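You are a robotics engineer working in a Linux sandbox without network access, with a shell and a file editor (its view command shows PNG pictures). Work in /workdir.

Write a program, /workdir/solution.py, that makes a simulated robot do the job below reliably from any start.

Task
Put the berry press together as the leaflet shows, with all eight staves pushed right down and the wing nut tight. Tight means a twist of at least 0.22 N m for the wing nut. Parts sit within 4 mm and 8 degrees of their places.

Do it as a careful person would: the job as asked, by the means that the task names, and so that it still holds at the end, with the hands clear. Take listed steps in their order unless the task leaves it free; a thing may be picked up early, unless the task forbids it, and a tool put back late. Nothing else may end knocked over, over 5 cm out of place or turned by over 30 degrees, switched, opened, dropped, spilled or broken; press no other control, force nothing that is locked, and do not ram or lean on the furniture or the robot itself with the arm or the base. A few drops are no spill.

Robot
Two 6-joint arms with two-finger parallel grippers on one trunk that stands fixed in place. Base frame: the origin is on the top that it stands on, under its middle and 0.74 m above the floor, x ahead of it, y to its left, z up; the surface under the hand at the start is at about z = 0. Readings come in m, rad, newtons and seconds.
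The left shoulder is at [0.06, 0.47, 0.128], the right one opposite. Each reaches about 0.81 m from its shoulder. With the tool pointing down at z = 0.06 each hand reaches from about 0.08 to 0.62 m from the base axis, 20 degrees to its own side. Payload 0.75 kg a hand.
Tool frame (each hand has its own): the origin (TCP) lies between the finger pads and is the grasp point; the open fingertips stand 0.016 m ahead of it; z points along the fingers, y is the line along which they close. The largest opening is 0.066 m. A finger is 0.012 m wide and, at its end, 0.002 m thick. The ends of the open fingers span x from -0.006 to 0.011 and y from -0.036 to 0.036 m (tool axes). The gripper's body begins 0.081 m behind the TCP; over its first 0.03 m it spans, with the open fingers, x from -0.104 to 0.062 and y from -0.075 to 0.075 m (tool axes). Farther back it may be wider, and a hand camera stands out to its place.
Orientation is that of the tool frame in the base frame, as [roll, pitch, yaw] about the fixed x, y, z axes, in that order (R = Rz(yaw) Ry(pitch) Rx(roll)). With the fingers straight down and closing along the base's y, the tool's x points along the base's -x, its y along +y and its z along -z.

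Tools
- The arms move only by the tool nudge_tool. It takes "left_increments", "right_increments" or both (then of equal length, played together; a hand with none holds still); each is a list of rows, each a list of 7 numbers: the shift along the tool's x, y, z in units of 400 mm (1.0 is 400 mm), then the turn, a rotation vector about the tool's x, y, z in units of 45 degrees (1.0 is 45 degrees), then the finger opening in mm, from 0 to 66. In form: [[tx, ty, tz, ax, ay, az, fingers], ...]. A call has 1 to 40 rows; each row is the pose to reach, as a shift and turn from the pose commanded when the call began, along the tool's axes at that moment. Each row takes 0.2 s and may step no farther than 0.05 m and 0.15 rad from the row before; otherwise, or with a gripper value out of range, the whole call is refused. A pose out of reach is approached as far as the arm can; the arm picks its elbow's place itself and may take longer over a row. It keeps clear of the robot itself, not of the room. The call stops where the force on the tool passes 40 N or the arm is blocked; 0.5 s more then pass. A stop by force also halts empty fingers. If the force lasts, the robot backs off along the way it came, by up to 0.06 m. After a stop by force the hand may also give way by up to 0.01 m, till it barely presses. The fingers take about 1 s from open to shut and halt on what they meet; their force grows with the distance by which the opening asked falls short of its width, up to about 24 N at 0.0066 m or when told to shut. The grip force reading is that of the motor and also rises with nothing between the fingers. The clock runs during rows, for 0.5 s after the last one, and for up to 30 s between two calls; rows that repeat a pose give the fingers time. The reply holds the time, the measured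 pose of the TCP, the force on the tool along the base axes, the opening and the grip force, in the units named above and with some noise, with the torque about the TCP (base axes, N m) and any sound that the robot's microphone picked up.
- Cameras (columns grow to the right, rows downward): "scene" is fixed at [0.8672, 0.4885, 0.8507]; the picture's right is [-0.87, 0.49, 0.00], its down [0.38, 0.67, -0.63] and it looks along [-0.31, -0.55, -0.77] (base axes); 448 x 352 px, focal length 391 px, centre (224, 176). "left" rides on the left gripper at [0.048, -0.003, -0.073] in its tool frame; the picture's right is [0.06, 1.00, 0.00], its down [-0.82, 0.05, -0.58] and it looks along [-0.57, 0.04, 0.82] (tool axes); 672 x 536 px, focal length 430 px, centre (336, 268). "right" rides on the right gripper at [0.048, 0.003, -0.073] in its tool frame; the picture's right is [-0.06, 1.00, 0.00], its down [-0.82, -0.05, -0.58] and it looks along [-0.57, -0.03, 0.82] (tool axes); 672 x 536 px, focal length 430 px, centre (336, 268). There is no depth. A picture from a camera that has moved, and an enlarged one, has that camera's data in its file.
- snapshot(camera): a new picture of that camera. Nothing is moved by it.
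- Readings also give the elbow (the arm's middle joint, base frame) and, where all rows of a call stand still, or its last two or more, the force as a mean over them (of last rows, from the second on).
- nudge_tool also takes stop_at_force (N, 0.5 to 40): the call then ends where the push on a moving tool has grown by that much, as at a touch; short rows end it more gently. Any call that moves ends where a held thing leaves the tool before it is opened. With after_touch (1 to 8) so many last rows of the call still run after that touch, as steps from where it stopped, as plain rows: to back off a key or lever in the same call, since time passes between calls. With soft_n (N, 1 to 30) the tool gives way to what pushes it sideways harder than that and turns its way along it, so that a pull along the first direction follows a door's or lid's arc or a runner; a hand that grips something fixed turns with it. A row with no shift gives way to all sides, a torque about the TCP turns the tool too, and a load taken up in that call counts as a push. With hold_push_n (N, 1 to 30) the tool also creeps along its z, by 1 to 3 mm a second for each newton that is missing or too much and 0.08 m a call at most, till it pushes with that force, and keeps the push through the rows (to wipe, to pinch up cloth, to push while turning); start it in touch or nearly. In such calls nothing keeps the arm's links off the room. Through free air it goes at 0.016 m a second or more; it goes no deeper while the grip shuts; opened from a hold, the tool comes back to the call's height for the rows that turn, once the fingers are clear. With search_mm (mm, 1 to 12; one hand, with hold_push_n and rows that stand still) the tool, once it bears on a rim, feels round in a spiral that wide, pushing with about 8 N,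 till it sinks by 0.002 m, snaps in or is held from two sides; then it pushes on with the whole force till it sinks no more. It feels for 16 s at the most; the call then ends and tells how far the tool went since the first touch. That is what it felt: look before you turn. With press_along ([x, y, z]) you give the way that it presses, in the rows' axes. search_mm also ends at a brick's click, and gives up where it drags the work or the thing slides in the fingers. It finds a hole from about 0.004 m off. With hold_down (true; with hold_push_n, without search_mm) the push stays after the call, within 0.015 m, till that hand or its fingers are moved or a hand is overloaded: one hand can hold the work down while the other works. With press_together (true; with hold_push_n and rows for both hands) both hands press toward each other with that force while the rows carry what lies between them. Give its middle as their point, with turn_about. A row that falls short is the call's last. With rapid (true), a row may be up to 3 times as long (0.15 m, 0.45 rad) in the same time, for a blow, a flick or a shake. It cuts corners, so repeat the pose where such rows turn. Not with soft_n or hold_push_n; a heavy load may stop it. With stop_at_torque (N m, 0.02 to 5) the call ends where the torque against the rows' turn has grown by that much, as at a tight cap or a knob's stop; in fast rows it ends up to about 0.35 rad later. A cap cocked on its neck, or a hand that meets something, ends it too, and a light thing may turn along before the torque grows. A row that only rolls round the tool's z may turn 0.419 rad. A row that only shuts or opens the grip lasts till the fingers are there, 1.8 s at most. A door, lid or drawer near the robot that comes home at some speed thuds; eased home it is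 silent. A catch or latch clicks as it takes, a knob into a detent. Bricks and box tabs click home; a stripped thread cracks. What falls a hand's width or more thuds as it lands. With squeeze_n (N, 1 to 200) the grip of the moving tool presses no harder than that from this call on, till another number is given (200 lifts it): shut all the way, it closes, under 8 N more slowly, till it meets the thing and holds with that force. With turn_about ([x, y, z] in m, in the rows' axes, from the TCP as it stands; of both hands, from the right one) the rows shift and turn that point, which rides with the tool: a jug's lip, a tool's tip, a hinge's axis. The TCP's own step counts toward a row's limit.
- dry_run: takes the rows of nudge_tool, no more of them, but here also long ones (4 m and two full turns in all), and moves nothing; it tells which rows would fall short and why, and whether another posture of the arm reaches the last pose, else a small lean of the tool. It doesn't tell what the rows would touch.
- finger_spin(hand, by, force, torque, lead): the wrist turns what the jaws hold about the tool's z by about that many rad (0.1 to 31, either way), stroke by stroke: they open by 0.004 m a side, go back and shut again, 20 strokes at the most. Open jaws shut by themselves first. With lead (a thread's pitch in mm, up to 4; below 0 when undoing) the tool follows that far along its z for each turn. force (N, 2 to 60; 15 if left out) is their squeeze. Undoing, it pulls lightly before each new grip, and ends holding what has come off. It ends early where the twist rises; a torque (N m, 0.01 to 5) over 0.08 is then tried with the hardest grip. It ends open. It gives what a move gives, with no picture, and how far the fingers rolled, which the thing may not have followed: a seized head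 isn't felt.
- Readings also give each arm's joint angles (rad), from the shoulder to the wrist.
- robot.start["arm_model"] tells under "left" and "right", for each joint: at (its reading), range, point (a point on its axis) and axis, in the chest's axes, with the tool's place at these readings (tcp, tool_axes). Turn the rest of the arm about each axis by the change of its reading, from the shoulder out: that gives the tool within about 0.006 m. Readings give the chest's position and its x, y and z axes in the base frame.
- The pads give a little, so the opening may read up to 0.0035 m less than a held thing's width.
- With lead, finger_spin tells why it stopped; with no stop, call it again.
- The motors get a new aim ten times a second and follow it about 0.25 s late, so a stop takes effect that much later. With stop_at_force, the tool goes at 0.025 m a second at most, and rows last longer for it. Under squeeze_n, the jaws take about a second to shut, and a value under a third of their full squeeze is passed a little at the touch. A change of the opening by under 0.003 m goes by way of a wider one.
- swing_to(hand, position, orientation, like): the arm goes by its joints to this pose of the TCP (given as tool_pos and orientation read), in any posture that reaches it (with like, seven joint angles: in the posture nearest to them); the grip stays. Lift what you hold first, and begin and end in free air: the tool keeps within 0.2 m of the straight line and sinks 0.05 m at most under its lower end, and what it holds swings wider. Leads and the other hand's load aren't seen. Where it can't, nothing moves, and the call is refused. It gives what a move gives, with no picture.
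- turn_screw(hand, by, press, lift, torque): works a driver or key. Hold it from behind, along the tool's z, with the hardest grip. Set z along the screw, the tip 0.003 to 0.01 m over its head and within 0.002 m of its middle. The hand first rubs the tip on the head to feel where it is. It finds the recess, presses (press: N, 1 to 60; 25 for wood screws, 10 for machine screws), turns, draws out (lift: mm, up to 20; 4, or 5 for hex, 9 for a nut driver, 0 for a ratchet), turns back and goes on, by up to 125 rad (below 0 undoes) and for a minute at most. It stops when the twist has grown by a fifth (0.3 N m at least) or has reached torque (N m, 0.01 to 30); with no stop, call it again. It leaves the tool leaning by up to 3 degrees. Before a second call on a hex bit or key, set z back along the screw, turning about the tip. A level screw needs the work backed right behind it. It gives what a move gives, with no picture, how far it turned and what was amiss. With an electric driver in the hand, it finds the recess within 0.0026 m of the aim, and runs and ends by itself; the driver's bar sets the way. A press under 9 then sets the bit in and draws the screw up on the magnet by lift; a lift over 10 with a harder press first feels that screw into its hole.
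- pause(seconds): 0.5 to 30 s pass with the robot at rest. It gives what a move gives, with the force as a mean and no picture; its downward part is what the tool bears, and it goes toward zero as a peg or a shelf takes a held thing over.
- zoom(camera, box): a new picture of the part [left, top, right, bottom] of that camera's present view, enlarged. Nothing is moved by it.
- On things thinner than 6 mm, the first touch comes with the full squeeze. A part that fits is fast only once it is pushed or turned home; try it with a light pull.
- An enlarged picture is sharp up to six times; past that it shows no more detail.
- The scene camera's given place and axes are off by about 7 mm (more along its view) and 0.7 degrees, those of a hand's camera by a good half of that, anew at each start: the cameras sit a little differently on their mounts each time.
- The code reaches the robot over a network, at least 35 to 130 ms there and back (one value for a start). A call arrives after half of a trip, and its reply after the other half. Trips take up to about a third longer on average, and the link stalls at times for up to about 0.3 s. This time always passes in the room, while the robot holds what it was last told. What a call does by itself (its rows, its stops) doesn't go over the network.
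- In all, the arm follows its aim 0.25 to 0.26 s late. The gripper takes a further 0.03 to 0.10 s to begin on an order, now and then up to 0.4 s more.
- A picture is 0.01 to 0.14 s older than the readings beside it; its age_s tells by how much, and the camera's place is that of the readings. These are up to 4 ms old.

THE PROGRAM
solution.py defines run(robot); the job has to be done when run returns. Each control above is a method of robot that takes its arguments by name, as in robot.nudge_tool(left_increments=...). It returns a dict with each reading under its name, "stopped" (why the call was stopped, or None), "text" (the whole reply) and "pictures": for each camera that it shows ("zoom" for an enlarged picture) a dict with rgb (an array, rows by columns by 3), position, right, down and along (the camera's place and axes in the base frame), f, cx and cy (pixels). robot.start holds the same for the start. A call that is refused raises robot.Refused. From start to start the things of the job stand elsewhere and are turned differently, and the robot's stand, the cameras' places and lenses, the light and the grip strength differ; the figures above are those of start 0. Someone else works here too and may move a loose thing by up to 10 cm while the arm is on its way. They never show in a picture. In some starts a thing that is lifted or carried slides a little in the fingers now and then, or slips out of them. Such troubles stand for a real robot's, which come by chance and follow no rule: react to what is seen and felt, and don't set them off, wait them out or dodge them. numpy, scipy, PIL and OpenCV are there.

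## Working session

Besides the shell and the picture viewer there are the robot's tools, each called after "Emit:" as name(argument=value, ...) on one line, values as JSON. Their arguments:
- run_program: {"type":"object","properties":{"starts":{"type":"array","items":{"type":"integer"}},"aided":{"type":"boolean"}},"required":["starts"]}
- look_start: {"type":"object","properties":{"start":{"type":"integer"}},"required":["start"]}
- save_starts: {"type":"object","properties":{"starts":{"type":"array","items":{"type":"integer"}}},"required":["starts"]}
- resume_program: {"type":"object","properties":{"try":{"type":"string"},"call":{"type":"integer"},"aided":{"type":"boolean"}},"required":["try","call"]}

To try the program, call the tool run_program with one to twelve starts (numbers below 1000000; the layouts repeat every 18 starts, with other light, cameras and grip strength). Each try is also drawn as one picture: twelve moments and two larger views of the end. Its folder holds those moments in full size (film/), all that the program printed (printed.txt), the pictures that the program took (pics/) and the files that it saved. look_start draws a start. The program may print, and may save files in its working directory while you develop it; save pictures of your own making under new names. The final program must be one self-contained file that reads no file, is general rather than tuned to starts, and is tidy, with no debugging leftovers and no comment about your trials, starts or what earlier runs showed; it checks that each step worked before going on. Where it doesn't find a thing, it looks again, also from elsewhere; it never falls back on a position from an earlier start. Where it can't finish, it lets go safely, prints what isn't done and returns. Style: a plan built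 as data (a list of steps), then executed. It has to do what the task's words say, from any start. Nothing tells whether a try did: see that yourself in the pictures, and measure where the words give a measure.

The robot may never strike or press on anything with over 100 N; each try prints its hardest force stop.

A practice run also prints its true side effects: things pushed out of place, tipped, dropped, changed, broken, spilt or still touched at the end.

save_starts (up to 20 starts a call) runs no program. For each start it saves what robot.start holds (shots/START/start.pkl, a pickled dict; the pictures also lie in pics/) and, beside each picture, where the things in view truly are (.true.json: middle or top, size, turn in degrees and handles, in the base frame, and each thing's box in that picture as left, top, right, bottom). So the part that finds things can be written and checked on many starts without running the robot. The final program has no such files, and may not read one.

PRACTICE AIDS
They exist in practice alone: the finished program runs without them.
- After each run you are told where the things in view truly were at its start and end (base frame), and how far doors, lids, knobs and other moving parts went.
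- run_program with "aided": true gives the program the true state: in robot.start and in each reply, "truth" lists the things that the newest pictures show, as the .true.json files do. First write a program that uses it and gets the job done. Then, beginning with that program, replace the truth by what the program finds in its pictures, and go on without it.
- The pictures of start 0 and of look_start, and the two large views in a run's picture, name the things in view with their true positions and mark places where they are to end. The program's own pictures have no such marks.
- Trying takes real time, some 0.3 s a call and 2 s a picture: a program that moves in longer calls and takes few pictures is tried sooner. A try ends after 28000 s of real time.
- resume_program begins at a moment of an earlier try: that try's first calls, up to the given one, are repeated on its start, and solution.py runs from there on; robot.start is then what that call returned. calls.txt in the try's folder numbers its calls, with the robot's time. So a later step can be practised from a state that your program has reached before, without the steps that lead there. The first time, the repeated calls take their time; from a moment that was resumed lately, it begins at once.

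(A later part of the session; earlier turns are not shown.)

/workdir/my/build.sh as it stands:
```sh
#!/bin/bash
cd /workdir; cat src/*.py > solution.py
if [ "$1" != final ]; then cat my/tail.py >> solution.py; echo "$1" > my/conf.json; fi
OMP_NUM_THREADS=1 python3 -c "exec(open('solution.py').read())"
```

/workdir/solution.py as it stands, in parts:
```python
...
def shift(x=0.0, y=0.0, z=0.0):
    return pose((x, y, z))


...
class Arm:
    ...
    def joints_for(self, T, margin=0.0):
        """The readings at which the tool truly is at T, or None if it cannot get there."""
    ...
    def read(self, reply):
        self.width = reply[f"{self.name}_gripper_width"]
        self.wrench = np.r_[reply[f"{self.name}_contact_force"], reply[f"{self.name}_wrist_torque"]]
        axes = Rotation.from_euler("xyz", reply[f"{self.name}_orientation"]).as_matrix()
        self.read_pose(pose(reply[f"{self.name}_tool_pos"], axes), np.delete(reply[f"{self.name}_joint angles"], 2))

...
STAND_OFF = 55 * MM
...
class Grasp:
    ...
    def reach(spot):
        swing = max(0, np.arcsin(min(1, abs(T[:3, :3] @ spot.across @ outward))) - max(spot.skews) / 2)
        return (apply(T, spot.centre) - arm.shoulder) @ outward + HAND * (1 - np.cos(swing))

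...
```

```bash
cd /workdir; cat src/h_*.py src/j_*.py
```

```text
# ---------------------------------------------------------------- the table and what is on it

KIT = {PAN: 1, CAGE: 1, STAVE: 8, TUBE: 1, PLATE: 1, BLOCK: 2, COLLAR: 1, NUT: 1}
SURE_MATCH = {PAN: 0.4, CAGE: 0.45, STAVE: 0.6, TUBE: 0.56, PLATE: 0.5, BLOCK: 0.62, COLLAR: 0.65, NUT: 0.5}


class Obstacles:
    """Points on everything that a moving arm must keep off, and the board and table under them."""

    def __init__(self, bodies, board):
        self.points = np.vstack([apply(T, shape.skin) for shape, T in bodies])
        self.board = board

    def gap(self, bodies, far=0.03):
        centre = bodies[0][1][:3, 3]
        near = self.points[np.abs(self.points - centre).max(1) < 0.26]
        return min(shape.distance(T, self.points if shape in LINKS else near, far) for shape, T in bodies)

    def height(self, bodies):
        points = np.vstack([apply(T, shape.skin) for shape, T in bodies if shape not in LINKS])
        points = points[points[:, 2] < points[:, 2].min() + BOARD_TOP]
        return min(points[:, 2].min(), np.maximum(beyond_board(self.board, points), points[:, 2] - BOARD_TOP).min())


class World:
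    def __init__(self, robot):
        self.robot, self.belief = robot, Belief()
        self.arms = [Arm(robot, self.belief, name) for name in ("left", "right")]
        self.overview = View.of(robot.start["pictures"]["scene"])
        self.scene = Frame(self.belief, None, self.overview.camera,
                           spread_of(np.array([7, 7, 11]) * MM, 0.7 * DEG, self.overview.camera))
        self.board = Frame(self.belief, None, np.eye(4), np.zeros((6, 6)))
        self.leaflet = np.eye(4)
        self.things = [Thing(self.belief, kind) for kind, number in KIT.items() for _ in range(number)]

    def all(self, kind):
        return [thing for thing in self.things if thing.kind is kind]

    def bodies(self, without=()):
        """Everything known but the board, less some things and arms."""
        bodies = [thing.body for thing in self.things if thing.found and thing not in without]
        return bodies + [b for arm in self.arms if arm not in without for b in arm.bodies()] + [(LEAFLET, self.leaflet)]

    def obstacles(self, *without):
        return Obstacles(self.bodies(without), self.board.pose)

    def level(self, points, inset=0.0):
        return BOARD_TOP * (beyond_board(self.board.pose, points) < -inset)

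    # ---- pictures

    def zoom(self, point, size):
        """An enlarged picture from the scene camera of so large a neighbourhood of a point."""
        view = self.overview
        view.camera = self.scene.pose
        whole = np.array([view.width, view.height])
        box = np.round(whole * np.clip(size * view.f / norm(point - view.eye) / view.height, 1 / 6, 1))
        low = np.clip(np.round(view.project(point) - box / 2), 0, whole - box)
        return self.enlarged(low, low + box)

    def enlarged(self, low, high):
        reply = self.robot.zoom(camera="scene", box=[int(x) for x in (*low, *high)])
        view = View.of(reply["pictures"]["zoom"])
        view.camera = self.scene.pose
        return view

    def mosaic(self, places, times=4):
        """One large picture of the places, made of enlarged ones."""
        small = self.overview
        small.camera = self.scene.pose
        size = np.array([small.width, small.height])
        rgb = cv2.resize(small.rgb, None, fx=times, fy=times, interpolation=cv2.INTER_CUBIC)
        mask = np.ones(rgb.shape[:2], bool)
        pixels = small.project([p + [*corner, z] for p in places for corner in centred(CELL, CELL) / 1.5 for z in (0, 0.05)])
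        for tile in np.unique(pixels[small.shows(pixels)] * times // size, axis=0).astype(int):
            (u, v), (width, height) = tile * size, size
            picture = self.enlarged(tile * size // times, (tile + 1) * size // times).rgb
            rgb[v:v + height, u:u + width] = cv2.resize(picture, (int(width), int(height)))
            mask[v + 3:v + height - 3, u + 3:u + width - 3] = False
        return View(rgb, small.f * times, (small.centre + 0.5) * times - 0.5, self.scene.pose, mask)

    # ---- learning from pictures

    def doubt(self, camera, frame):
        """How the frame's pose, as the camera sees it, depends on the belief's errors."""
        return frame.rates() - carry(camera.position, frame.position) @ camera.rates()

    def match(self, view, camera, frame, bodies, others, slack=0.0, guess=np.zeros(6)):
        """Fits bodies that move with a frame to a view, within the doubt about that frame and some slack."""
        view.camera = camera.pose
        rates, ray = self.doubt(camera, frame), frame.position - view.eye
        across = 0.12 * MM + 0.25 * norm(ray) / view.f
        noise = spread_of(np.array([across, across, 0.005 * norm(ray)]), across / bodies[0][0].radius, aligning(EZ, ray))
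        before = rates @ self.belief.spread @ rates.T + noise + slack
        found = fit(view, bodies, frame.position, before, others, guess)
        return replace(found, score=found.score * (found.count >= 30), before=before)

    def learn(self, camera, frame, found):
        self.belief.absorb(self.doubt(camera, frame), found.before, found.step, 0.997 * found.spread + 0.003 * found.before)

    def observe(self, view, camera, frame, bodies, others, slack=0.0, least=0.42):
        """Learns from a match if it is good enough."""
        found = self.match(view, camera, frame, bodies, others, slack)
        if found.score >= least:
            self.learn(camera, frame, found)
        return found.score >= least

    def see(self, view, camera, thing, least=0.42, slips=(), group=None, learn=True):
        """Learns where a thing is, by itself or by a group of things that move with it.

        Slips are the spreads, small to large, by which it may have moved; a move has to match clearly better.
        """
        group = group or [thing] + [other for other in self.things if other.parent is thing and thing.kind is CAGE]
        scene = view, camera, thing, [t.body for t in group], self.bodies(group)
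        best, moved_by = self.match(*scene), np.zeros((6, 6))
        for number, slip in enumerate(slips):
            if number == 0 or best.score < least + 0.08:
                other = self.match(*scene, slip)
                if other.score > best.score + 0.04:
                    best, moved_by = other, slip
        if best.score >= least and (learn or moved_by.any()):
            thing.loosen(moved_by)
            self.learn(camera, thing, best)
        return best.score >= least

    def rematch(self, view, camera, thing, guesses, spread):
        """Tries quite other poses for a thing that matches poorly, and takes one that is clearly better; False if none is."""
        others, parent = self.bodies([thing]), thing.parent
        least = max(0.6, self.match(view, camera, thing, [thing.body], others).score + 0.12)
        fits = [(fit(view, [(thing.shape, T)], T[:3, 3], spread, others), T) for T in guesses if least < 0.85]
        better = [(found.score, nudged(T, found.step)) for found, T in fits if found.score > least and found.count >= 30]
        if better:
            thing.put(max(better, key=lambda pair: pair[0])[1], spread / 2, camera)
            thing.attach(parent)
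            self.see(view, camera, thing)
        return bool(better)

    def in_sight(self, view, without=()):
        """The things that stand in a view, the nearest first."""
        things = [t for t in self.things if t.found and t not in without and t.parent not in self.arms
                  and (t.position - view.eye) @ view.camera[:3, 2] > 0.03 and view.shows(view.project([t.position]), 20)[0]]
        return sorted(things, key=lambda t: norm(t.position - view.eye))

    def look(self, arm, without=(), landmarks=2):
        """A picture from a hand, with that hand's pose set right by the things that show in it."""
        view = arm.snapshot()
        if not arm.fingers_seen:
            arm.fingers_seen = self.see_fingers(view, arm)
        things = self.in_sight(view, without)
        if things:
            rates = self.doubt(arm.camera, things[0])[:3]
            if np.trace(rates @ self.belief.spread @ rates.T) > (7 * MM) ** 2:
                bodies = [t.body for t in things] + [(BOARD, self.board.pose)]
                self.observe(view, arm.camera, things[0], bodies, self.bodies(things), spread_of(1.5 * MM, 0.5 * DEG), 0.3)
        for thing in [t for t in things if not t.fitted or t.kind is CAGE][:landmarks]:
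            self.see(view, arm.camera, thing, 0.55)
        view.camera = arm.camera.pose
        return view

    def see_fingers(self, view, arm):
        """Learns how a hand's camera sits on its mount, if both fingers show clearly."""
        scene = view, arm.camera, arm, hand_bodies(arm.pose, arm.width)[:2], [], spread_of(0.4 * MM, 0.3 * DEG)
        best = self.match(*scene)
        for offset in (0 * EZ, *(sign * 8 * MM * axis for axis in view.camera[:3, 1:3].T for sign in (1, -1))):
            best = max(best, self.match(*scene, best.step + np.r_[offset, 0, 0, 0]), key=lambda match: match.score)
        if best.score > 0.67:
            self.learn(arm.camera, arm, best)
        return best.score > 0.67

    def ground(self, thing):
        """Learns from the fact that a loose thing rests on the board or the table, unless it is propped on another."""
        if thing.propped:
            return
        T = thing.pose
        up = max((sign * T[:3, :3] @ rest[2, :3] for rest in thing.kind.rests for sign in (1, -1)), key=lambda v: v[2])
        if thing.kind.fold == 0 and abs(T[2, 2]) < 0.7:
            up = unit(EZ - T[2, 2] * T[:3, 2])
        edge = abs(beyond_board(self.board.pose, thing.position))
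        tilt = rotvec(aligning(up, EZ))
        if norm(tilt) < (12 if edge > thing.shape.radius else 4) * DEG and edge > 12 * MM:
            drop = self.level(thing.position) + thing.kind.height(rot(tilt) @ T[:3, :3]) - T[2, 3]
            self.belief.measure(thing.rates()[2:5], np.r_[drop, tilt[:2]], [0.3 * MM, 0.3 * DEG, 0.3 * DEG])
        else:
            skin = apply(T, thing.shape.skin)
            self.belief.measure(thing.rates()[2:3], np.r_[(self.level(skin, 5 * MM) - skin[:, 2]).max()], [2.5 * MM])

    # ---- finding things

    def find_board(self):
        """Finds the board ahead of the robot and the leaflet behind it, in the scene camera's picture."""
        view, hands = self.overview, [b for arm in self.arms for b in arm.bodies()]

        def best(shape, guesses, spread):
            view.camera = self.scene.pose
            fits = [(fit(view, [(shape, T)], T[:3, 3], spread, hands), T) for T in guesses]
            match, T = max(fits, key=lambda pair: pair[0].score * pair[0].count ** 0.3)
            if match.score < 0.3:
                raise Trouble("the board and the leaflet are not to be seen")
            T = nudged(T, match.step)
            return pose([*T[:2, 3], 0], turn(EZ, heading_of(T[:, 0])))

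        guesses = [shift(x, y) for x in np.arange(0.42, 0.63, 0.04) for y in np.arange(-0.1, 0.11, 0.05)]
        board = best(BOARD, guesses, spread_of(np.array([20, 25, 10]) * MM, np.array([0.6, 0.6, 2.5]) * DEG))
        self.board.put(board, spread_of(np.array([30, 30, 0.1]) * MM, np.array([0.02, 0.02, 2]) * DEG))
        self.observe(view, self.scene, self.board, [(BOARD, board)], hands, least=0.3)
        guesses = [self.board.pose @ shift(-0.23, y) for y in np.arange(-0.16, 0.17, 0.08)]
        self.leaflet = best(LEAFLET, guesses, spread_of(np.array([15, 30, 1]) * MM, np.array([0.3, 0.3, 6]) * DEG))

    def cells(self, centre=None, within=0.0):
        """The middles of the squares in which the table is searched."""
        board = self.board.pose
        places = apply(board, [[x, y, 0] for x in (np.arange(5) - 2.75) * CELL for y in (np.arange(10) - 4.5) * CELL])
        places[:, 2] = (BOARD_TOP + self.level(places, 0.03)) / 2
        if centre is not None:
            places = places[np.abs(places - centre)[:, :2].max(1) < within + CELL / 2]
        return list(places)

    def discover(self, view, camera, places, things, leniency=0.0):
        """Searches places in a view for those of the things that are not found yet."""
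        for large in (True, False, False):
            missing = [t for t in things if not t.found and (t.kind.twins > 1) == large]
            if not missing:
                continue
            view.camera = camera.pose
            known = self.bodies()
            wanted = {kind: sum(t.kind is kind for t in missing) for kind in dict.fromkeys(t.kind for t in missing)}
            matches = spot(covered(view, known), wanted, self.board.pose, places, known)
            taken = [outline_of(view, *t.body) for t in self.in_sight(view) if t.kind.twins == 1]
            seen_from, count = view.camera, len(taken)
            for score, kind, T in sorted(matches, key=lambda m: -m[0] - 3 * m[1].shape.radius):
                thing = next((t for t in missing if t.kind is kind and not t.found), None)
                view.camera = seen_from
                outline = outline_of(view, kind.shape, T)
                T = camera.pose @ inv(seen_from) @ T
                wedged = kind is STAVE and self.obstacles(*self.arms).gap([(kind.shape, T)]) < 4 * MM
                if (thing and score > SURE_MATCH[kind] + (0.05 if wedged else -leniency)
                        and all(shared(outline, other) < 0.45 for other in taken)):
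                    taken.append(outline)
                    self.note(view, camera, thing, T)
            if len(taken) == count and not large:
                return

    def note(self, view, camera, thing, T):
        """Takes a thing as found at T in a view."""
        view.camera, ray = camera.pose, T[:3, 3] - camera.position
        if thing.kind is PAN and thing.seen:
            T = best_twin(view, PAN, T, self.bodies(), board_tint(view, self.board.pose), thing.pose)
        thing.put(T, spread_of(np.array([3 * MM, 3 * MM, 3 * MM + 0.01 * norm(ray)]), 4 * DEG, aligning(EZ, ray)), camera)
        thing.attach(None)
        thing.seen, thing.found, thing.propped = True, True, False
        self.see(view, camera, thing, 0.3)
        self.ground(thing)


# ---------------------------------------------------------------- moving things about

HOVER = 25 * MM
LIFTS = [(height, True) for height in (0, 0.05, 0.1, 0.17, 0.27)] + [(0.14, False), (0.28, False)]


class Handling(World):
    """Carrying, picking, putting down and searching, with either arm."""

    def clearance(self, arm, q, obstacles, opening=None):
        bodies = arm.bodies(q, max(arm.width, arm.opening) if opening is None else opening)
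        if arm.held:
            bodies.append((arm.held.shape, bodies[2][1] @ arm.held.local))
        return min(obstacles.gap(bodies), obstacles.height(bodies))

    def route(self, arm, goal):
        """Goals that lead the arm to other joint angles, over whatever is in between; None if there is no way."""
        obstacles = self.obstacles(arm, arm.held)
        ends = [(self.clearance(arm, q, obstacles), arm.pose_at(q)) for q in (arm.q, goal)]

        def is_free(q, growth, ample):
            away = [step_between(T, arm.pose_at(q)) for _, T in ends]
            need = min(gap - 2.5 * MM + growth * (norm(s[:3]) + 0.1 * norm(s[3:])) for (gap, _), s in zip(ends, away))
            return self.clearance(arm, q, obstacles) >= min(need, ample)

        @functools.cache
        def is_open(a, b, room):
            return a == b or all(is_free(q, *room) for q in arm.sweep(np.array(a), np.array(b), 0.02))

        lifts = sorted(itertools.product(LIFTS, LIFTS), key=lambda pair: sum(height + (not straight) for height, straight in pair))
        for room, (first, last) in itertools.product(((0.08, 22 * MM), (0.01, 10 * MM)), lifts):
            corners = [tuple(q) for q in (arm.q, arm.raised(arm.q, *first), arm.raised(goal, *last), goal)]
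            if all(is_open(*corners[k:k + 2], room) for k in (0, 2, 1)):
                legs = [np.array(leg) for leg in itertools.pairwise(corners) if leg[0] != leg[1]]
                return [q for a, b in legs for q in arm.sweep(a, b, 0.03 if arm.held else 0.042)]
        return None

    def other(self, arm):
        return self.arms[arm is self.arms[0]]

    def travel(self, arm, T, direction=-EZ, insist=True):
        """Takes the tool to T by a free way, arriving along a direction; the other hand, if empty, may have to give way."""
        if not arm.in_step:
            arm.regain_step()
        arrival = arm.run_up(T, direction)
        way = self.route(arm, arrival[0])
        if way is None and insist and not self.other(arm).held:
            self.rest(self.other(arm), insist=False)
            way = self.route(arm, arrival[0])
        if way is None:
            arm.balks.append(T[:3, 3])
            raise Trouble(f"the {arm.name} arm finds no free way")
        arm.follow(way + arrival[1:])

    def rest(self, arm, insist=True):
        """Folds the arm away at its own side of the table."""
        T = pose(arm.shoulder + [0.25, 0.03 * arm.side, 0.15], DOWN)
        if norm(arm.position - T[:3, 3]) > 0.04:
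            self.travel(arm, T, insist=insist)

    def make_way(self, arm):
        self.rest(self.other(arm))

    def withdraw(self, arm, *offsets):
        """Moves the tool off in a straight line, by the first of the offsets that is within reach."""
        for offset in offsets:
            if arm.joints_for(moved(arm.pose_at(arm.goal), offset)) is not None:
                goals = arm.onward(offset, 12 * MM)
                arm.follow(goals + goals[-1:], free=False)
                return
        arm.follow(arm.sweep(arm.goal, arm.raised(arm.goal, 0.05), 0.015), free=False)

    # ---- looking for things

    def survey_poses(self, arm, place):
        """Poses from which the hand's camera looks down at a place, the steepest first."""
        heading = heading_of(place - arm.shoulder)
        for distance, pitch in itertools.product((0.3, 0.38), np.arange(-15, 36, 10) * DEG):
            axes = turn(EZ, heading) @ turn(EY, -pitch) @ pose(axes=DOWN)
            sight = arm.mount[:3, 3] + distance * np.array([-np.sin(17 * DEG), 0, np.cos(17 * DEG)])
            T = pose(place - axes[:3, :3] @ sight, axes)
            q = arm.joints_for(T, 0.1)
            if q is not None and self.clearance(arm, q, self.obstacles(arm, arm.held)) > 25 * MM:
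                yield T

    def inspect(self, arm, place, without=(), landmarks=3):
        """Brings the hand's camera over a place and takes a picture; None if it cannot get there."""
        T = next(self.survey_poses(arm, place), None)
        if T is None:
            return None
        self.travel(arm, T)
        return self.look(arm, without, landmarks)

    def nearest_arm(self, place):
        return min(self.arms, key=lambda arm: norm(arm.shoulder - place) + 9 * bool(arm.held))

    def glance(self, things):
        """Looks with the scene camera for lost things near where they last were."""
        for thing in things:
            if thing.seen and not thing.found:
                self.discover(self.zoom(thing.position, 0.3), self.scene, self.cells(thing.position, 0.11), [thing])

    def search(self, things):
        """Looks for things that are not found, farther and farther afield and from more sides."""
        def missing():
            return [thing for thing in things if not thing.found]

        self.glance(things)
        if missing():
            for arm in self.arms:
                self.rest(arm)
            self.discover(self.mosaic(self.cells()), self.scene, self.cells(), missing())
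        grid = apply(self.board.pose, [[x, y, 0] for y in (0.27, -0.33, -0.02) for x in (-0.1, 0.08)])
        kin = [t.position for t in self.things if t.found and t.parent is None and any(t.kind is m.kind for m in missing())]
        likely = [t.position for t in missing() if t.seen] + ([np.mean(kin, 0)] if kin else [])
        offsets = np.array([[0, 0, 0], [0.04, 0.08, 0], [-0.04, -0.08, 0]])
        near = [(0, place + offset) for offset in offsets for place in likely]
        afield = [(leniency, place + offset) for leniency, offset in zip((0, 0, 0.1), offsets) for place in grid]
        for leniency, place in near + afield + [(0.1, place) for place in likely]:
            if not missing():
                return
            arm = self.nearest_arm(place)
            self.make_way(arm)
            view = self.inspect(arm, place * [1, 1, 0])
            if view:
                self.discover(view, arm.camera, self.cells(place, 0.2), missing(), leniency)
        if missing():
            raise Trouble(f"the {missing()[0].kind.name} is not to be found")

    def sight(self, arm, thing, shifted=2 * MM):
        """Learns with the hand's camera just where a loose thing is; False if it is not where it was."""
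        view = self.look(arm, [thing])
        lost = [t for t in self.things if not t.found and t.parent is None and norm((t.position - thing.position)[:2]) < 0.15]
        self.discover(view, arm.camera, self.cells(thing.position, 0.06), lost)
        thing.loosen(spread_of(np.array([shifted, shifted, 0.5 * MM]), np.array([1, 1, 3]) * DEG))
        is_seen, ray = self.see(view, arm.camera, thing, 0.5), self.scene.position - thing.position
        raised = [moved(thing.pose, rise * MM) for rise in (6 * ray / ray[2], 12 * ray / ray[2], 8 * EZ) if thing.kind is not PAN]
        if raised and self.rematch(view, arm.camera, thing, raised, spread_of(4 * MM, np.array([8, 8, 3]) * DEG)):
            is_seen = thing.propped = True
        if is_seen:
            self.ground(thing)
            return True
        thing.found = False
        self.discover(view, arm.camera, self.cells(thing.position, 0.11), [thing])
        return False

    def take_stock(self):
        """Looks whether the loose things still lie where they did, and finds anew those that plainly do not."""
        things = [t for t in self.things if t.found and t.parent is None and t.kind is not PAN]
        view = self.mosaic([t.position for t in things]) if things else None
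        for thing in things:
            match = self.match(view, self.scene, thing, [thing.body], self.bodies([thing]), spread_of(1.5 * MM, 2 * DEG))
            thing.found = match.count <= 50 or match.score >= 0.3
        self.glance([t for t in self.things if t.parent is None and t.kind is not PAN])

    # ---- holding things

    def shut_on(self, arm, thing, spot):
        """Shuts the fingers on a thing, which comes to lie square and midway between them."""
        T, opening = thing.pose, arm.opening
        arm.set_opening(0)
        if not -4.5 * MM < arm.width - spot.width < 2.5 * MM:
            width = arm.width
            arm.set_opening(opening)
            self.withdraw(arm, -STAND_OFF * arm.pose[:3, 2])
            thing.loosen(spread_of(np.array([4, 4, 1]) * MM, np.array([2, 2, 8]) * DEG))
            thing.found = thing.parent is not None
            raise Trouble(f"the fingers missed the {thing.kind.name}, shutting to {width / MM:.0f} mm")
        tool, centre, across = arm.pose, apply(T, spot.centre), T[:3, :3] @ spot.across
        y = tool[:3, 1]
        squared = pose(centre - y * (y @ (centre - tool[:3, 3])), aligning(across * np.sign(across @ y), y)) @ pose(-centre)
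        thing.put(squared @ T, spread_of(np.array([1.5, 0.6, 1.5]) * MM, np.array([1.5, 3, 1.5]) * DEG, tool), arm)
        arm.held, arm.hold, arm.source, thing.propped = thing, spot, None, False

    def see_held(self, view, arm, swing=2 * DEG):
        """Learns how the held thing lies in the fingers, where it may have slid or swung; False if it is not made out."""
        thing, tool = arm.held, arm.pose
        pivot = pose(apply(thing.pose, arm.hold.centre))
        about = carry(pivot[:3, 3], thing.position)

        def slip(size, angle):
            return size ** 2 * about @ spread_of(np.array([1, 0.2, 1]) * MM, np.array([0.2, 1, 0.2]) * angle, tool) @ about.T

        thing.loosen(slip(0.2, swing))
        is_seen = self.see(view, arm.camera, thing, 0.3 if thing.kind is NUT else 0.42, (slip(1.5, swing), slip(6, 2 * DEG)))
        swung = [pivot @ turn(tool[:3, 1], angle * DEG) @ inv(pivot) @ thing.pose for angle in (-45, -30, -15, 15, 30, 45)]
        if self.rematch(view, arm.camera, thing, swung, spread_of(np.array([4, 1, 4]) * MM, np.array([1.5, 6, 1.5]) * DEG, tool)):
            raise Trouble(f"the {thing.kind.name} has swung round in the fingers")
        return is_seen

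    def let_go(self, arm, wider, parent=None):
        thing, arm.held = arm.held, None
        thing.attach(parent)
        arm.set_opening(arm.hold.width + wider)

    def close_in(self, arm, T):
        """Moves the open fingers in along their length, to T."""
        near, back, trim = T @ shift(z=-0.45 * STAND_OFF), T @ shift(z=-6 * MM), arm.trim.copy()
        arm.follow(arm.line(arm.pose_at(arm.goal), near, 12 * MM) + arm.line(near, T, 6 * MM) + [arm.must_reach(T)])
        if (T[:3, 3] - arm.position) @ T[:3, 2] < 7.5 * MM and norm(arm.position - T[:3, 3]) > 2 * MM:
            arm.follow(arm.line(T, back) + arm.line(back, T, 2.5 * MM))
        if norm(arm.position - T[:3, 3]) > 7 * MM:
            arm.trim = trim
            arm.balks.append(T[:3, 3])
            self.withdraw(arm, -STAND_OFF * T[:3, 2])
            raise Trouble(f"the {arm.name} fingers did not get to their place")

    def pick(self, arm, thing, grasp):
        arm.opening = grasp.opening
        planned = thing.pose @ grasp.tool
        self.travel(arm, planned @ shift(z=-STAND_OFF), planned[:3, 2])
        if not self.sight(arm, thing):
            arm.balks.append(planned[:3, 3])
            raise Trouble(f"the {thing.kind.name} is not where it was")
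        grasp = free_grasp(arm, thing, replace(grasp, pinch=replace(grasp.pinch, give=4 * MM)), self.obstacles(arm, thing), -1 * MM)
        if grasp is None or norm(step_between(thing.pose @ grasp.tool @ shift(z=-STAND_OFF), arm.pose)[:3]) > 25 * MM:
            raise Trouble(f"the {thing.kind.name} lies otherwise than it seemed")
        self.close_in(arm, thing.pose @ grasp.tool)
        self.shut_on(arm, thing, grasp.pinch)
        arm.source = arm.pose
        self.withdraw(arm, 45 * MM * EZ, 30 * MM * (EZ - arm.pose[:3, 2]))

    def put_down(self, arm, goal):
        """Sets the held thing on the table with the pose goal, which may be tilted so that it falls flat."""
        thing = arm.held
        self.travel(arm, moved(goal @ inv(thing.local), HOVER * EZ))
        self.see_held(self.look(arm), arm)
        T = goal @ inv(thing.local)
        obstacles, opening = self.obstacles(arm, thing), arm.hold.width + 14 * MM
        T = moved(T, -EZ * min(obstacles.height([(thing.shape, moved(goal, 0.03 * EZ))]) - 0.029,
                               obstacles.height(hand_bodies(moved(T, 0.03 * EZ), opening)) - 0.03))
        arm.follow(arm.line(arm.pose_at(arm.goal), T, 6 * MM) + [arm.must_reach(T)], free=False)
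        self.let_go(arm, 14 * MM)
        thing.left_at.append(thing.position)
        self.withdraw(arm, -STAND_OFF * T[:3, 2], STAND_OFF * EZ)
        flat = self.fallen_flat(thing.kind, thing.pose)
        doubt = 2 * MM + norm(rotvec(inv(flat) @ thing.pose)) * thing.shape.radius / 3
        thing.put(flat, spread_of(np.array([doubt, doubt, 0.5 * MM]), np.array([1, 1, 5]) * DEG))
        self.sight(arm, thing)

    def fallen_flat(self, kind, T):
        """Where a thing that is let go at T comes to lie, tipping over its lowest edge."""
        up = max((sign * T[:3, :3] @ kind.rests[0][2, :3] for sign in (1, -1)), key=lambda v: v[2])
        fall, corners = aligning(up if up[2] > 0.5 else unit(EZ - up[2] * up), EZ), apply(T, kind.shape.corners)
        foot = corners[corners[:, 2] < corners[:, 2].min() + 2 * MM].mean(0)
        place, flat = foot + fall @ (T[:3, 3] - foot), fall @ T[:3, :3]
        return pose([*place[:2], self.level(place) + kind.height(flat)], flat)
```

```bash
cd /workdir; cat src/g_*.py; awk 'length>140' solution.py; sed -n 1,30p solution.py
```

```text
# ---------------------------------------------------------------- the arms

UPPER_ARM, FOREARM, HAND = np.hypot(0.06, 0.3), 0.3, 0.1997
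JOINT_LOW = np.array([-2.9, -1.7, ELBOW_BEND + 0.18, -2.9, 0.2, -2.98])
JOINT_HIGH = np.array([2.9, 1.21, 2.9, 2.9, 2.12, 2.98])
SLIDING_LAG = np.array([3, 10, 8, 3, 4, 3]) * 1e-3
ROLL_STIFFNESS = 7.3
WOBBLE = spread_of(0.5 * MM, 0.15 * DEG)
WIDE_OPEN = 66 * MM
DOWN = np.diag([-1.0, 1.0, -1.0])


def linkage(shoulder, q):
    """The poses of the upper arm, the forearm and the tool, and the tool's Jacobian."""
    side = np.sign(shoulder[1])
    base = rot(-side * q[0] * EZ)
    upper = pose(shoulder, base @ rot((q[1] + ELBOW_BEND) * EY))
    fore = pose(shoulder + UPPER_ARM * upper[:3, 2], base @ rot((q[1] + q[2]) * EY))
    rolled = fore[:3, :3] @ rot(-side * q[3] * EZ)
    axes = rolled @ rot(q[4] * EY) @ rot(-side * q[5] * EZ)
    wrist = fore[:3, 3] + FOREARM * fore[:3, 2]
    tool = pose(wrist + HAND * axes[:, 2], axes)
    hinges = np.array([-side * EZ, base[:, 1], base[:, 1], -side * fore[:3, 2], rolled[:, 1], -side * axes[:, 2]])
    levers = tool[:3, 3] - [shoulder, shoulder, fore[:3, 3], wrist, wrist, wrist]
    return upper, fore, tool, np.vstack([np.cross(hinges, levers).T, hinges.T])


def solve_joints(shoulder, T):
    """The joint angles, elbow up and wrist bent down, that put the tool at T; None if it is too far."""
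    side = np.sign(shoulder[1])
    wrist = T[:3, 3] - HAND * T[:3, 2] - shoulder
    cosine = (wrist @ wrist - UPPER_ARM ** 2 - FOREARM ** 2) / (2 * UPPER_ARM * FOREARM)
    if abs(cosine) > 1:
        return None
    bend, heading = np.arccos(cosine), heading_of(wrist)
    lean = np.arctan2(norm(wrist[:2]), wrist[2]) - np.arctan2(FOREARM * np.sin(bend), UPPER_ARM + FOREARM * cosine)
    rest = rot(-(lean + bend) * EY) @ rot(-heading * EZ) @ T[:3, :3]
    return np.array([-side * heading, lean - ELBOW_BEND, bend + ELBOW_BEND, -side * np.arctan2(rest[1, 2], rest[0, 2]),
                     np.arccos(np.clip(rest[2, 2], -1, 1)), -side * np.arctan2(rest[2, 1], -rest[2, 0])])


def burden(q):
    """How much of its own weight the arm bears at the shoulder and at the elbow, each up to 1."""
    return np.array([(np.sin(q[1] + ELBOW_BEND) + np.sin(q[1] + q[2])) / 2, np.sin(q[1] + q[2])])


def hand_bodies(T, opening):
    return [(FINGERS[side], T @ shift(y=side * opening / 2)) for side in (-1, 1)] + [(PALM, T)]


class Arm:
    """An arm with soft, sticky joints whose true pose is somewhat off its readings.

    Its errors in the belief: six joint offsets, a shift of its base, two sags, and a wobble that fades as it moves.
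    """

    def __init__(self, robot, belief, name):
        self.robot, self.belief, self.name = robot, belief, name
        self.side = 1 if name == "left" else -1
        self.shoulder = np.array([0.06, 0.47 * self.side, 0.128])
        lasting = np.r_[np.array([1.3, 1.1, 1.3, 3, 2.6, 4]) * DEG, [3 * MM] * 3, [0.5 * DEG] * 2]
        self.errors, self.span = np.zeros(17), belief.add(self, np.diag(np.r_[lasting ** 2, np.diag(WOBBLE)]))
        self.q = np.delete(robot.start[f"{name}_joint angles"], 2)
        self.read(robot.start)
        self.goal, self.command, self.in_step = self.q.copy(), self.q.copy(), False
        self.way, self.trim = np.ones(6, int), np.zeros((2, 6))
        self.opening, self.held, self.hold, self.fingers_seen = min(self.width, WIDE_OPEN), None, None, False
        self.source, self.balks = None, []
        self.mount = inv(self.as_read(self.q)) @ View.of(robot.start["pictures"][name]).camera
        self.camera = Frame(belief, self, self.mount, spread_of(np.array([4.2, 4.2, 6.5]) * MM, 0.45 * DEG, self.mount))

    # ---- where it is

    def correct(self, change):
        self.errors += change

    def offsets(self, q):
        return self.errors[:6] + np.r_[0, self.errors[9:11] * burden(q), 0, 0, 0]

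    def as_read(self, q):
        return linkage(self.shoulder, q)[2]

    def pose_at(self, q):
        return nudged(moved(self.as_read(q + self.offsets(q)), self.errors[6:9]), self.errors[11:])

    @property
    def pose(self):
        return self.pose_at(self.q)

    @property
    def position(self):
        return self.pose[:3, 3]

    def rates(self):
        jacobian = linkage(self.shoulder, self.q + self.offsets(self.q))[3]
        rates = self.belief.blank()
        rates[:, self.span] = np.c_[jacobian, np.eye(6, 3), jacobian[:, 1:3] * burden(self.q), np.eye(6)]
        return rates

    def joints_for(self, T, margin=0.0):
        """The readings at which the tool truly is at T, or None if it cannot get there."""
        q = solve_joints(self.shoulder, moved(nudged(T, -self.errors[11:]), -self.errors[6:9]))
        if q is None:
            return None
        q = q - self.offsets(q)
        q[5] = wrap(q[5])
        return q if np.all((q > JOINT_LOW + margin) & (q < JOINT_HIGH - margin / 4)) else None

    def must_reach(self, T):
        q = self.joints_for(T)
        if q is None:
            raise Trouble(f"the {self.name} arm cannot reach {T[:3, 3].round(3)}")
        return q

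    def balks_near(self, point, distance):
        """How often the tool has failed to get to somewhere near a point."""
        return sum(norm(balk - point) < distance for balk in self.balks)

    def raised(self, q, height, straight=True):
        """Joint angles with the tool so much higher: straight up, drawn in as far as that takes, or from the shoulder."""
        T = self.pose_at(q)
        for inward in np.arange(0, 0.3, 0.01) if height and straight else ():
            above = self.joints_for(moved(T, height * EZ + inward * unit((self.shoulder - T[:3, 3]) * [1, 1, 0])))
            if above is not None and abs(above[5] - q[5]) < 1:
                return above
        return np.clip(q + height * np.array([0, -2.2, 0, 0, 1.8, 0]), JOINT_LOW, JOINT_HIGH) if height else q

    def bodies(self, q=None, opening=None):
        q, opening = self.q if q is None else q, self.width if opening is None else opening
        return hand_bodies(self.pose_at(q), opening) + list(zip(LINKS, linkage(self.shoulder, q + self.offsets(q))))

    def read(self, reply):
        self.width = reply[f"{self.name}_gripper_width"]
        self.wrench = np.r_[reply[f"{self.name}_contact_force"], reply[f"{self.name}_wrist_torque"]]
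        axes = Rotation.from_euler("xyz", reply[f"{self.name}_orientation"]).as_matrix()
        self.read_pose(pose(reply[f"{self.name}_tool_pos"], axes), np.delete(reply[f"{self.name}_joint angles"], 2))

    def read_pose(self, T, q):
        _, _, tool, jacobian = linkage(self.shoulder, q)
        weighted = jacobian.T * np.repeat([1, 0.05], 3)
        q = q + np.linalg.solve(weighted @ jacobian + 1e-3 * np.eye(6), weighted @ step_between(tool, T))
        kept = np.exp(-norm(q - self.q) / 0.6 - 0.12 * min(1, norm(q - self.q) / 0.01))
        self.q = q
        self.errors[11:] *= kept
        span, rates = slice(self.span.stop - 6, self.span.stop), self.belief.blank()
        rates[:, span] = kept * np.eye(6)
        self.belief.redefine(span, rates, (1 - kept ** 2) * WOBBLE)

    def snapshot(self):
        view = View.of(self.robot.snapshot(camera=self.name)["pictures"][self.name])
        self.read_pose(view.camera @ inv(self.mount), self.q)
        view.camera = self.camera.pose
        return view

    # ---- how it moves

    def aim(self, goal):
        """The command that leaves the joints at goal when they arrive the way they last went."""
        sag = np.r_[0, [0.024, 0.006] * burden(goal), 0, 0.002, 0]
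        return goal - sag + SLIDING_LAG * (2 * self.way - 1) + self.trim[self.way, range(6)]

    def send(self, commands, **options):
        """Plays joint commands as rows, in as few calls as it takes; returns the last reply."""
        commands = list(commands)
        while True:
            start, rows = self.as_read(self.command), []
            while commands and len(rows) < 40 and (not rows or norm(rows[-1][3:6]) < 3.4):
                step = step_between(self.as_read(self.command), self.as_read(commands[0]))
                most = 0.4 if np.array_equal(self.command[:5], commands[0][:5]) else 0.14
                share = min(1, 0.047 / (norm(step[:3]) + 1e-9), most / (norm(step[3:]) + 1e-9))
                self.command = commands.pop(0) if share == 1 else self.command + (commands[0] - self.command) * min(share, 0.7)
                local = inv(start) @ self.as_read(self.command)
                rows.append([*(local[:3, 3] / 0.4).tolist(), *(rotvec(local) / (45 * DEG)).tolist(), round(self.opening / MM, 2)])
            reply = self.call("nudge_tool", **{f"{self.name}_increments": rows}, **options)
            if reply["stopped"]:
                self.lose_step()
            if self.held and (self.width < self.hold.width - 6 * MM or "left the tool" in (reply["stopped"] or "")):
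                self.lose_hold()
            if reply["stopped"] and not options:
                raise Trouble(f"the {self.name} arm was stopped: {reply['stopped']}")
            if reply["stopped"] or not commands:
                return reply

    def call(self, control, **arguments):
        try:
            reply = getattr(self.robot, control)(**arguments)
        except self.robot.Refused as refusal:
            raise Trouble(f"{control} was refused: {refusal}") from refusal
        self.read(reply)
        return reply

    def lose_step(self):
        """After a call that chose its own end, the command is known only roughly."""
        self.goal, self.in_step = self.q.copy(), False
        self.command = self.aim(self.goal)

    def lose_hold(self):
        thing, self.held = self.held, None
        thing.attach(None)
        thing.found = thing.fitted
        raise Slip(f"the {thing.kind.name} slipped out of the fingers")

    def regain_step(self):
        T = self.as_read(self.command)
        self.call("swing_to", hand=self.name, position=T[:3, 3].tolist(), like=np.insert(self.command, 2, 0).tolist(),
                  orientation=Rotation.from_matrix(T[:3, :3]).as_euler("xyz").tolist())
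        self.in_step = True

    def follow(self, goals, free=True, **options):
        """Leads the joints through goals, one a row. A free run teaches how far they come to rest off their aim."""
        commands, run = [], np.zeros(6)
        for goal, ahead in zip(goals, [*goals[2:], goals[-1], goals[-1]]):
            way = np.where(np.abs(ahead - self.goal) > 1.5e-3, ahead > self.goal, self.way)
            way = np.where(np.abs(goal - self.goal) > 1e-3, goal > self.goal, way)
            run = run * (way == self.way) + np.abs(goal - self.goal)
            self.way, self.goal = way, goal
            commands.append(self.aim(goal))
        reply = self.send(commands, **options)
        if free and self.in_step:
            error = np.clip(self.goal - self.q, -0.03, 0.03) * (run > 0.008)
            self.trim += 0.3 * error
            self.trim[self.way, range(6)] += 0.45 * error
        return reply

    def sweep(self, start, end, pace=0.04):
        """Goals along a straight way of the joints, easing in and out."""
        poses = [self.as_read(q) for q in np.linspace(start, end, 5)]
        steps = np.abs([step_between(a, b) for a, b in itertools.pairwise(poses)])
        length = 4 * max(max(norm(s[:3]) / pace, norm(s[3:]) / 0.135) for s in steps)
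        strides = np.r_[0.4, 0.75, np.ones(max(0, int(np.ceil(length - 2.3)))), 0.75, 0.4] if length > 0.5 else np.ones(1)
        return [start + (end - start) * share for share in np.cumsum(strides) / strides.sum()]

    def line(self, start, end, pace=8 * MM):
        """Goals along a straight way of the tool."""
        step = step_between(start, end)
        count = int(max(2, np.ceil(norm(step[:3]) / pace), np.ceil(norm(step[3:]) / 0.1)))
        return [self.must_reach(nudged(start, step * k / count)) for k in range(1, count + 1)]

    def onward(self, offset, pace=8 * MM):
        """Goals that carry on from the last one by an offset of the tool."""
        start = self.pose_at(self.goal)
        return self.line(start, moved(start, offset), pace)

    def run_up(self, T, direction, length=12 * MM):
        """Goals that come to T along a direction, with every joint sliding, as it must to end where it is told."""
        goal = self.must_reach(T)
        before = self.joints_for(moved(T, -length * direction))
        if before is None:
            before = 2 * goal - self.must_reach(moved(T, length * direction))
        lead = goal - before
        lead = np.where(lead < -1e-3, -1, 1) * np.maximum(np.abs(lead), 0.013)
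        return [goal - lead * share for share in (1, 1, 0.7, 0.45, 0.2, 0, 0)]

    def miss(self, T, point, direction):
        """How far a point (in the tool's frame) lies sideways of where it would with the tool at T."""
        return norm(cross(apply(T, point) - apply(self.pose, point), direction))

    def settle(self, T, direction, point, tolerance, tries=2):
        """Comes to T again and again until a point on the tool lies within a tolerance of its line."""
        for _ in range(tries):
            error = step_between(self.pose, T)
            if self.miss(T, point, direction) < tolerance and norm(error[:3]) < 3 * MM and norm(error[3:]) < 1.2 * DEG:
                return
            goals = self.run_up(T, direction)
            self.follow(self.sweep(self.goal, goals[0], 0.015) + goals[1:])

    def roll_to(self, angle):
        """Turns the last joint alone."""
        angles = np.linspace(self.goal[5], angle, 2 + int(abs(angle - self.goal[5]) / 0.36))[1:]
        self.follow([np.r_[self.goal[:5], a] for a in (*angles, angle, angle)], free=False)

    def relax(self):
        """Stops pushing: the command comes back to where the joints are."""
        self.goal = self.q.copy()
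        calm = self.aim(self.goal) - SLIDING_LAG * (2 * self.way - 1)
        self.send(np.linspace(self.command, calm, 4)[1:])

    def set_opening(self, opening):
        self.opening = float(np.clip(opening, 0, WIDE_OPEN))
        self.send([self.command])
                    joints += [self.builder.joints_for(T @ taken @ shift(z=-back), 0.15) for back in (0, STAND_OFF) if joints[0] is not None]
import functools
import itertools
from collections.abc import Callable
from contextlib import suppress
from dataclasses import dataclass, replace
from types import SimpleNamespace

import cv2
import numpy as np
from scipy.spatial import ConvexHull, KDTree
from scipy.spatial.transform import Rotation

cv2.setNumThreads(1)

MM = 0.001
DEG = np.pi / 180
EX, EY, EZ = np.eye(3)


class Trouble(Exception):
    """A step did not go as planned."""


class Slip(Trouble):
    """A thing has left the fingers."""


# ---------------------------------------------------------------- poses (4 x 4 matrices)

def rot(vector):
```

```bash
cd /workdir; cp -r src src_bak27; python3 - <<'E'
import glob
def sub(k, old, new):
    p=glob.glob(f'src/{k}_*.py')[0]; s=open(p).read(); assert s.count(old)==1,(old,s.count(old)); open(p,'w').write(s.replace(old,new))
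sub('g','ROLL_STIFFNESS = 7.3\n','')
sub('k','''                    joints += [self.builder.joints_for(T @ taken @ shift(z=-back), 0.15) for back in (0, STAND_OFF) if joints[0] is not None]
''','''                    if joints[0] is not None:
                        joints += [self.builder.joints_for(T @ taken @ shift(z=-back), 0.15) for back in (0, STAND_OFF)]
''')
sub('a','import functools\n','''"""Puts the berry press together with two arms.

The parts are found by fitting their edges to the pictures, and one joint belief holds the errors of the arms, the
cameras and the parts. One hand, the builder, fits every part; the other, the helper, hands it the staves and brings
what lies out of its reach. The plan is a list of steps, each with its own check (see make_plan and run, at the end).
"""
import functools
''')
E
my/build.sh final; head -8 solution.py; cp solution.py my/final_a.py
```

```text
"""Puts the berry press together with two arms.

The parts are found by fitting their edges to the pictures, and one joint belief holds the errors of the arms, the
cameras and the parts. One hand, the builder, fits every part; the other, the helper, hands it the staves and brings
what lies out of its reach. The plan is a list of steps, each with its own check (see make_plan and run, at the end).
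"""
import functools
import itertools
```

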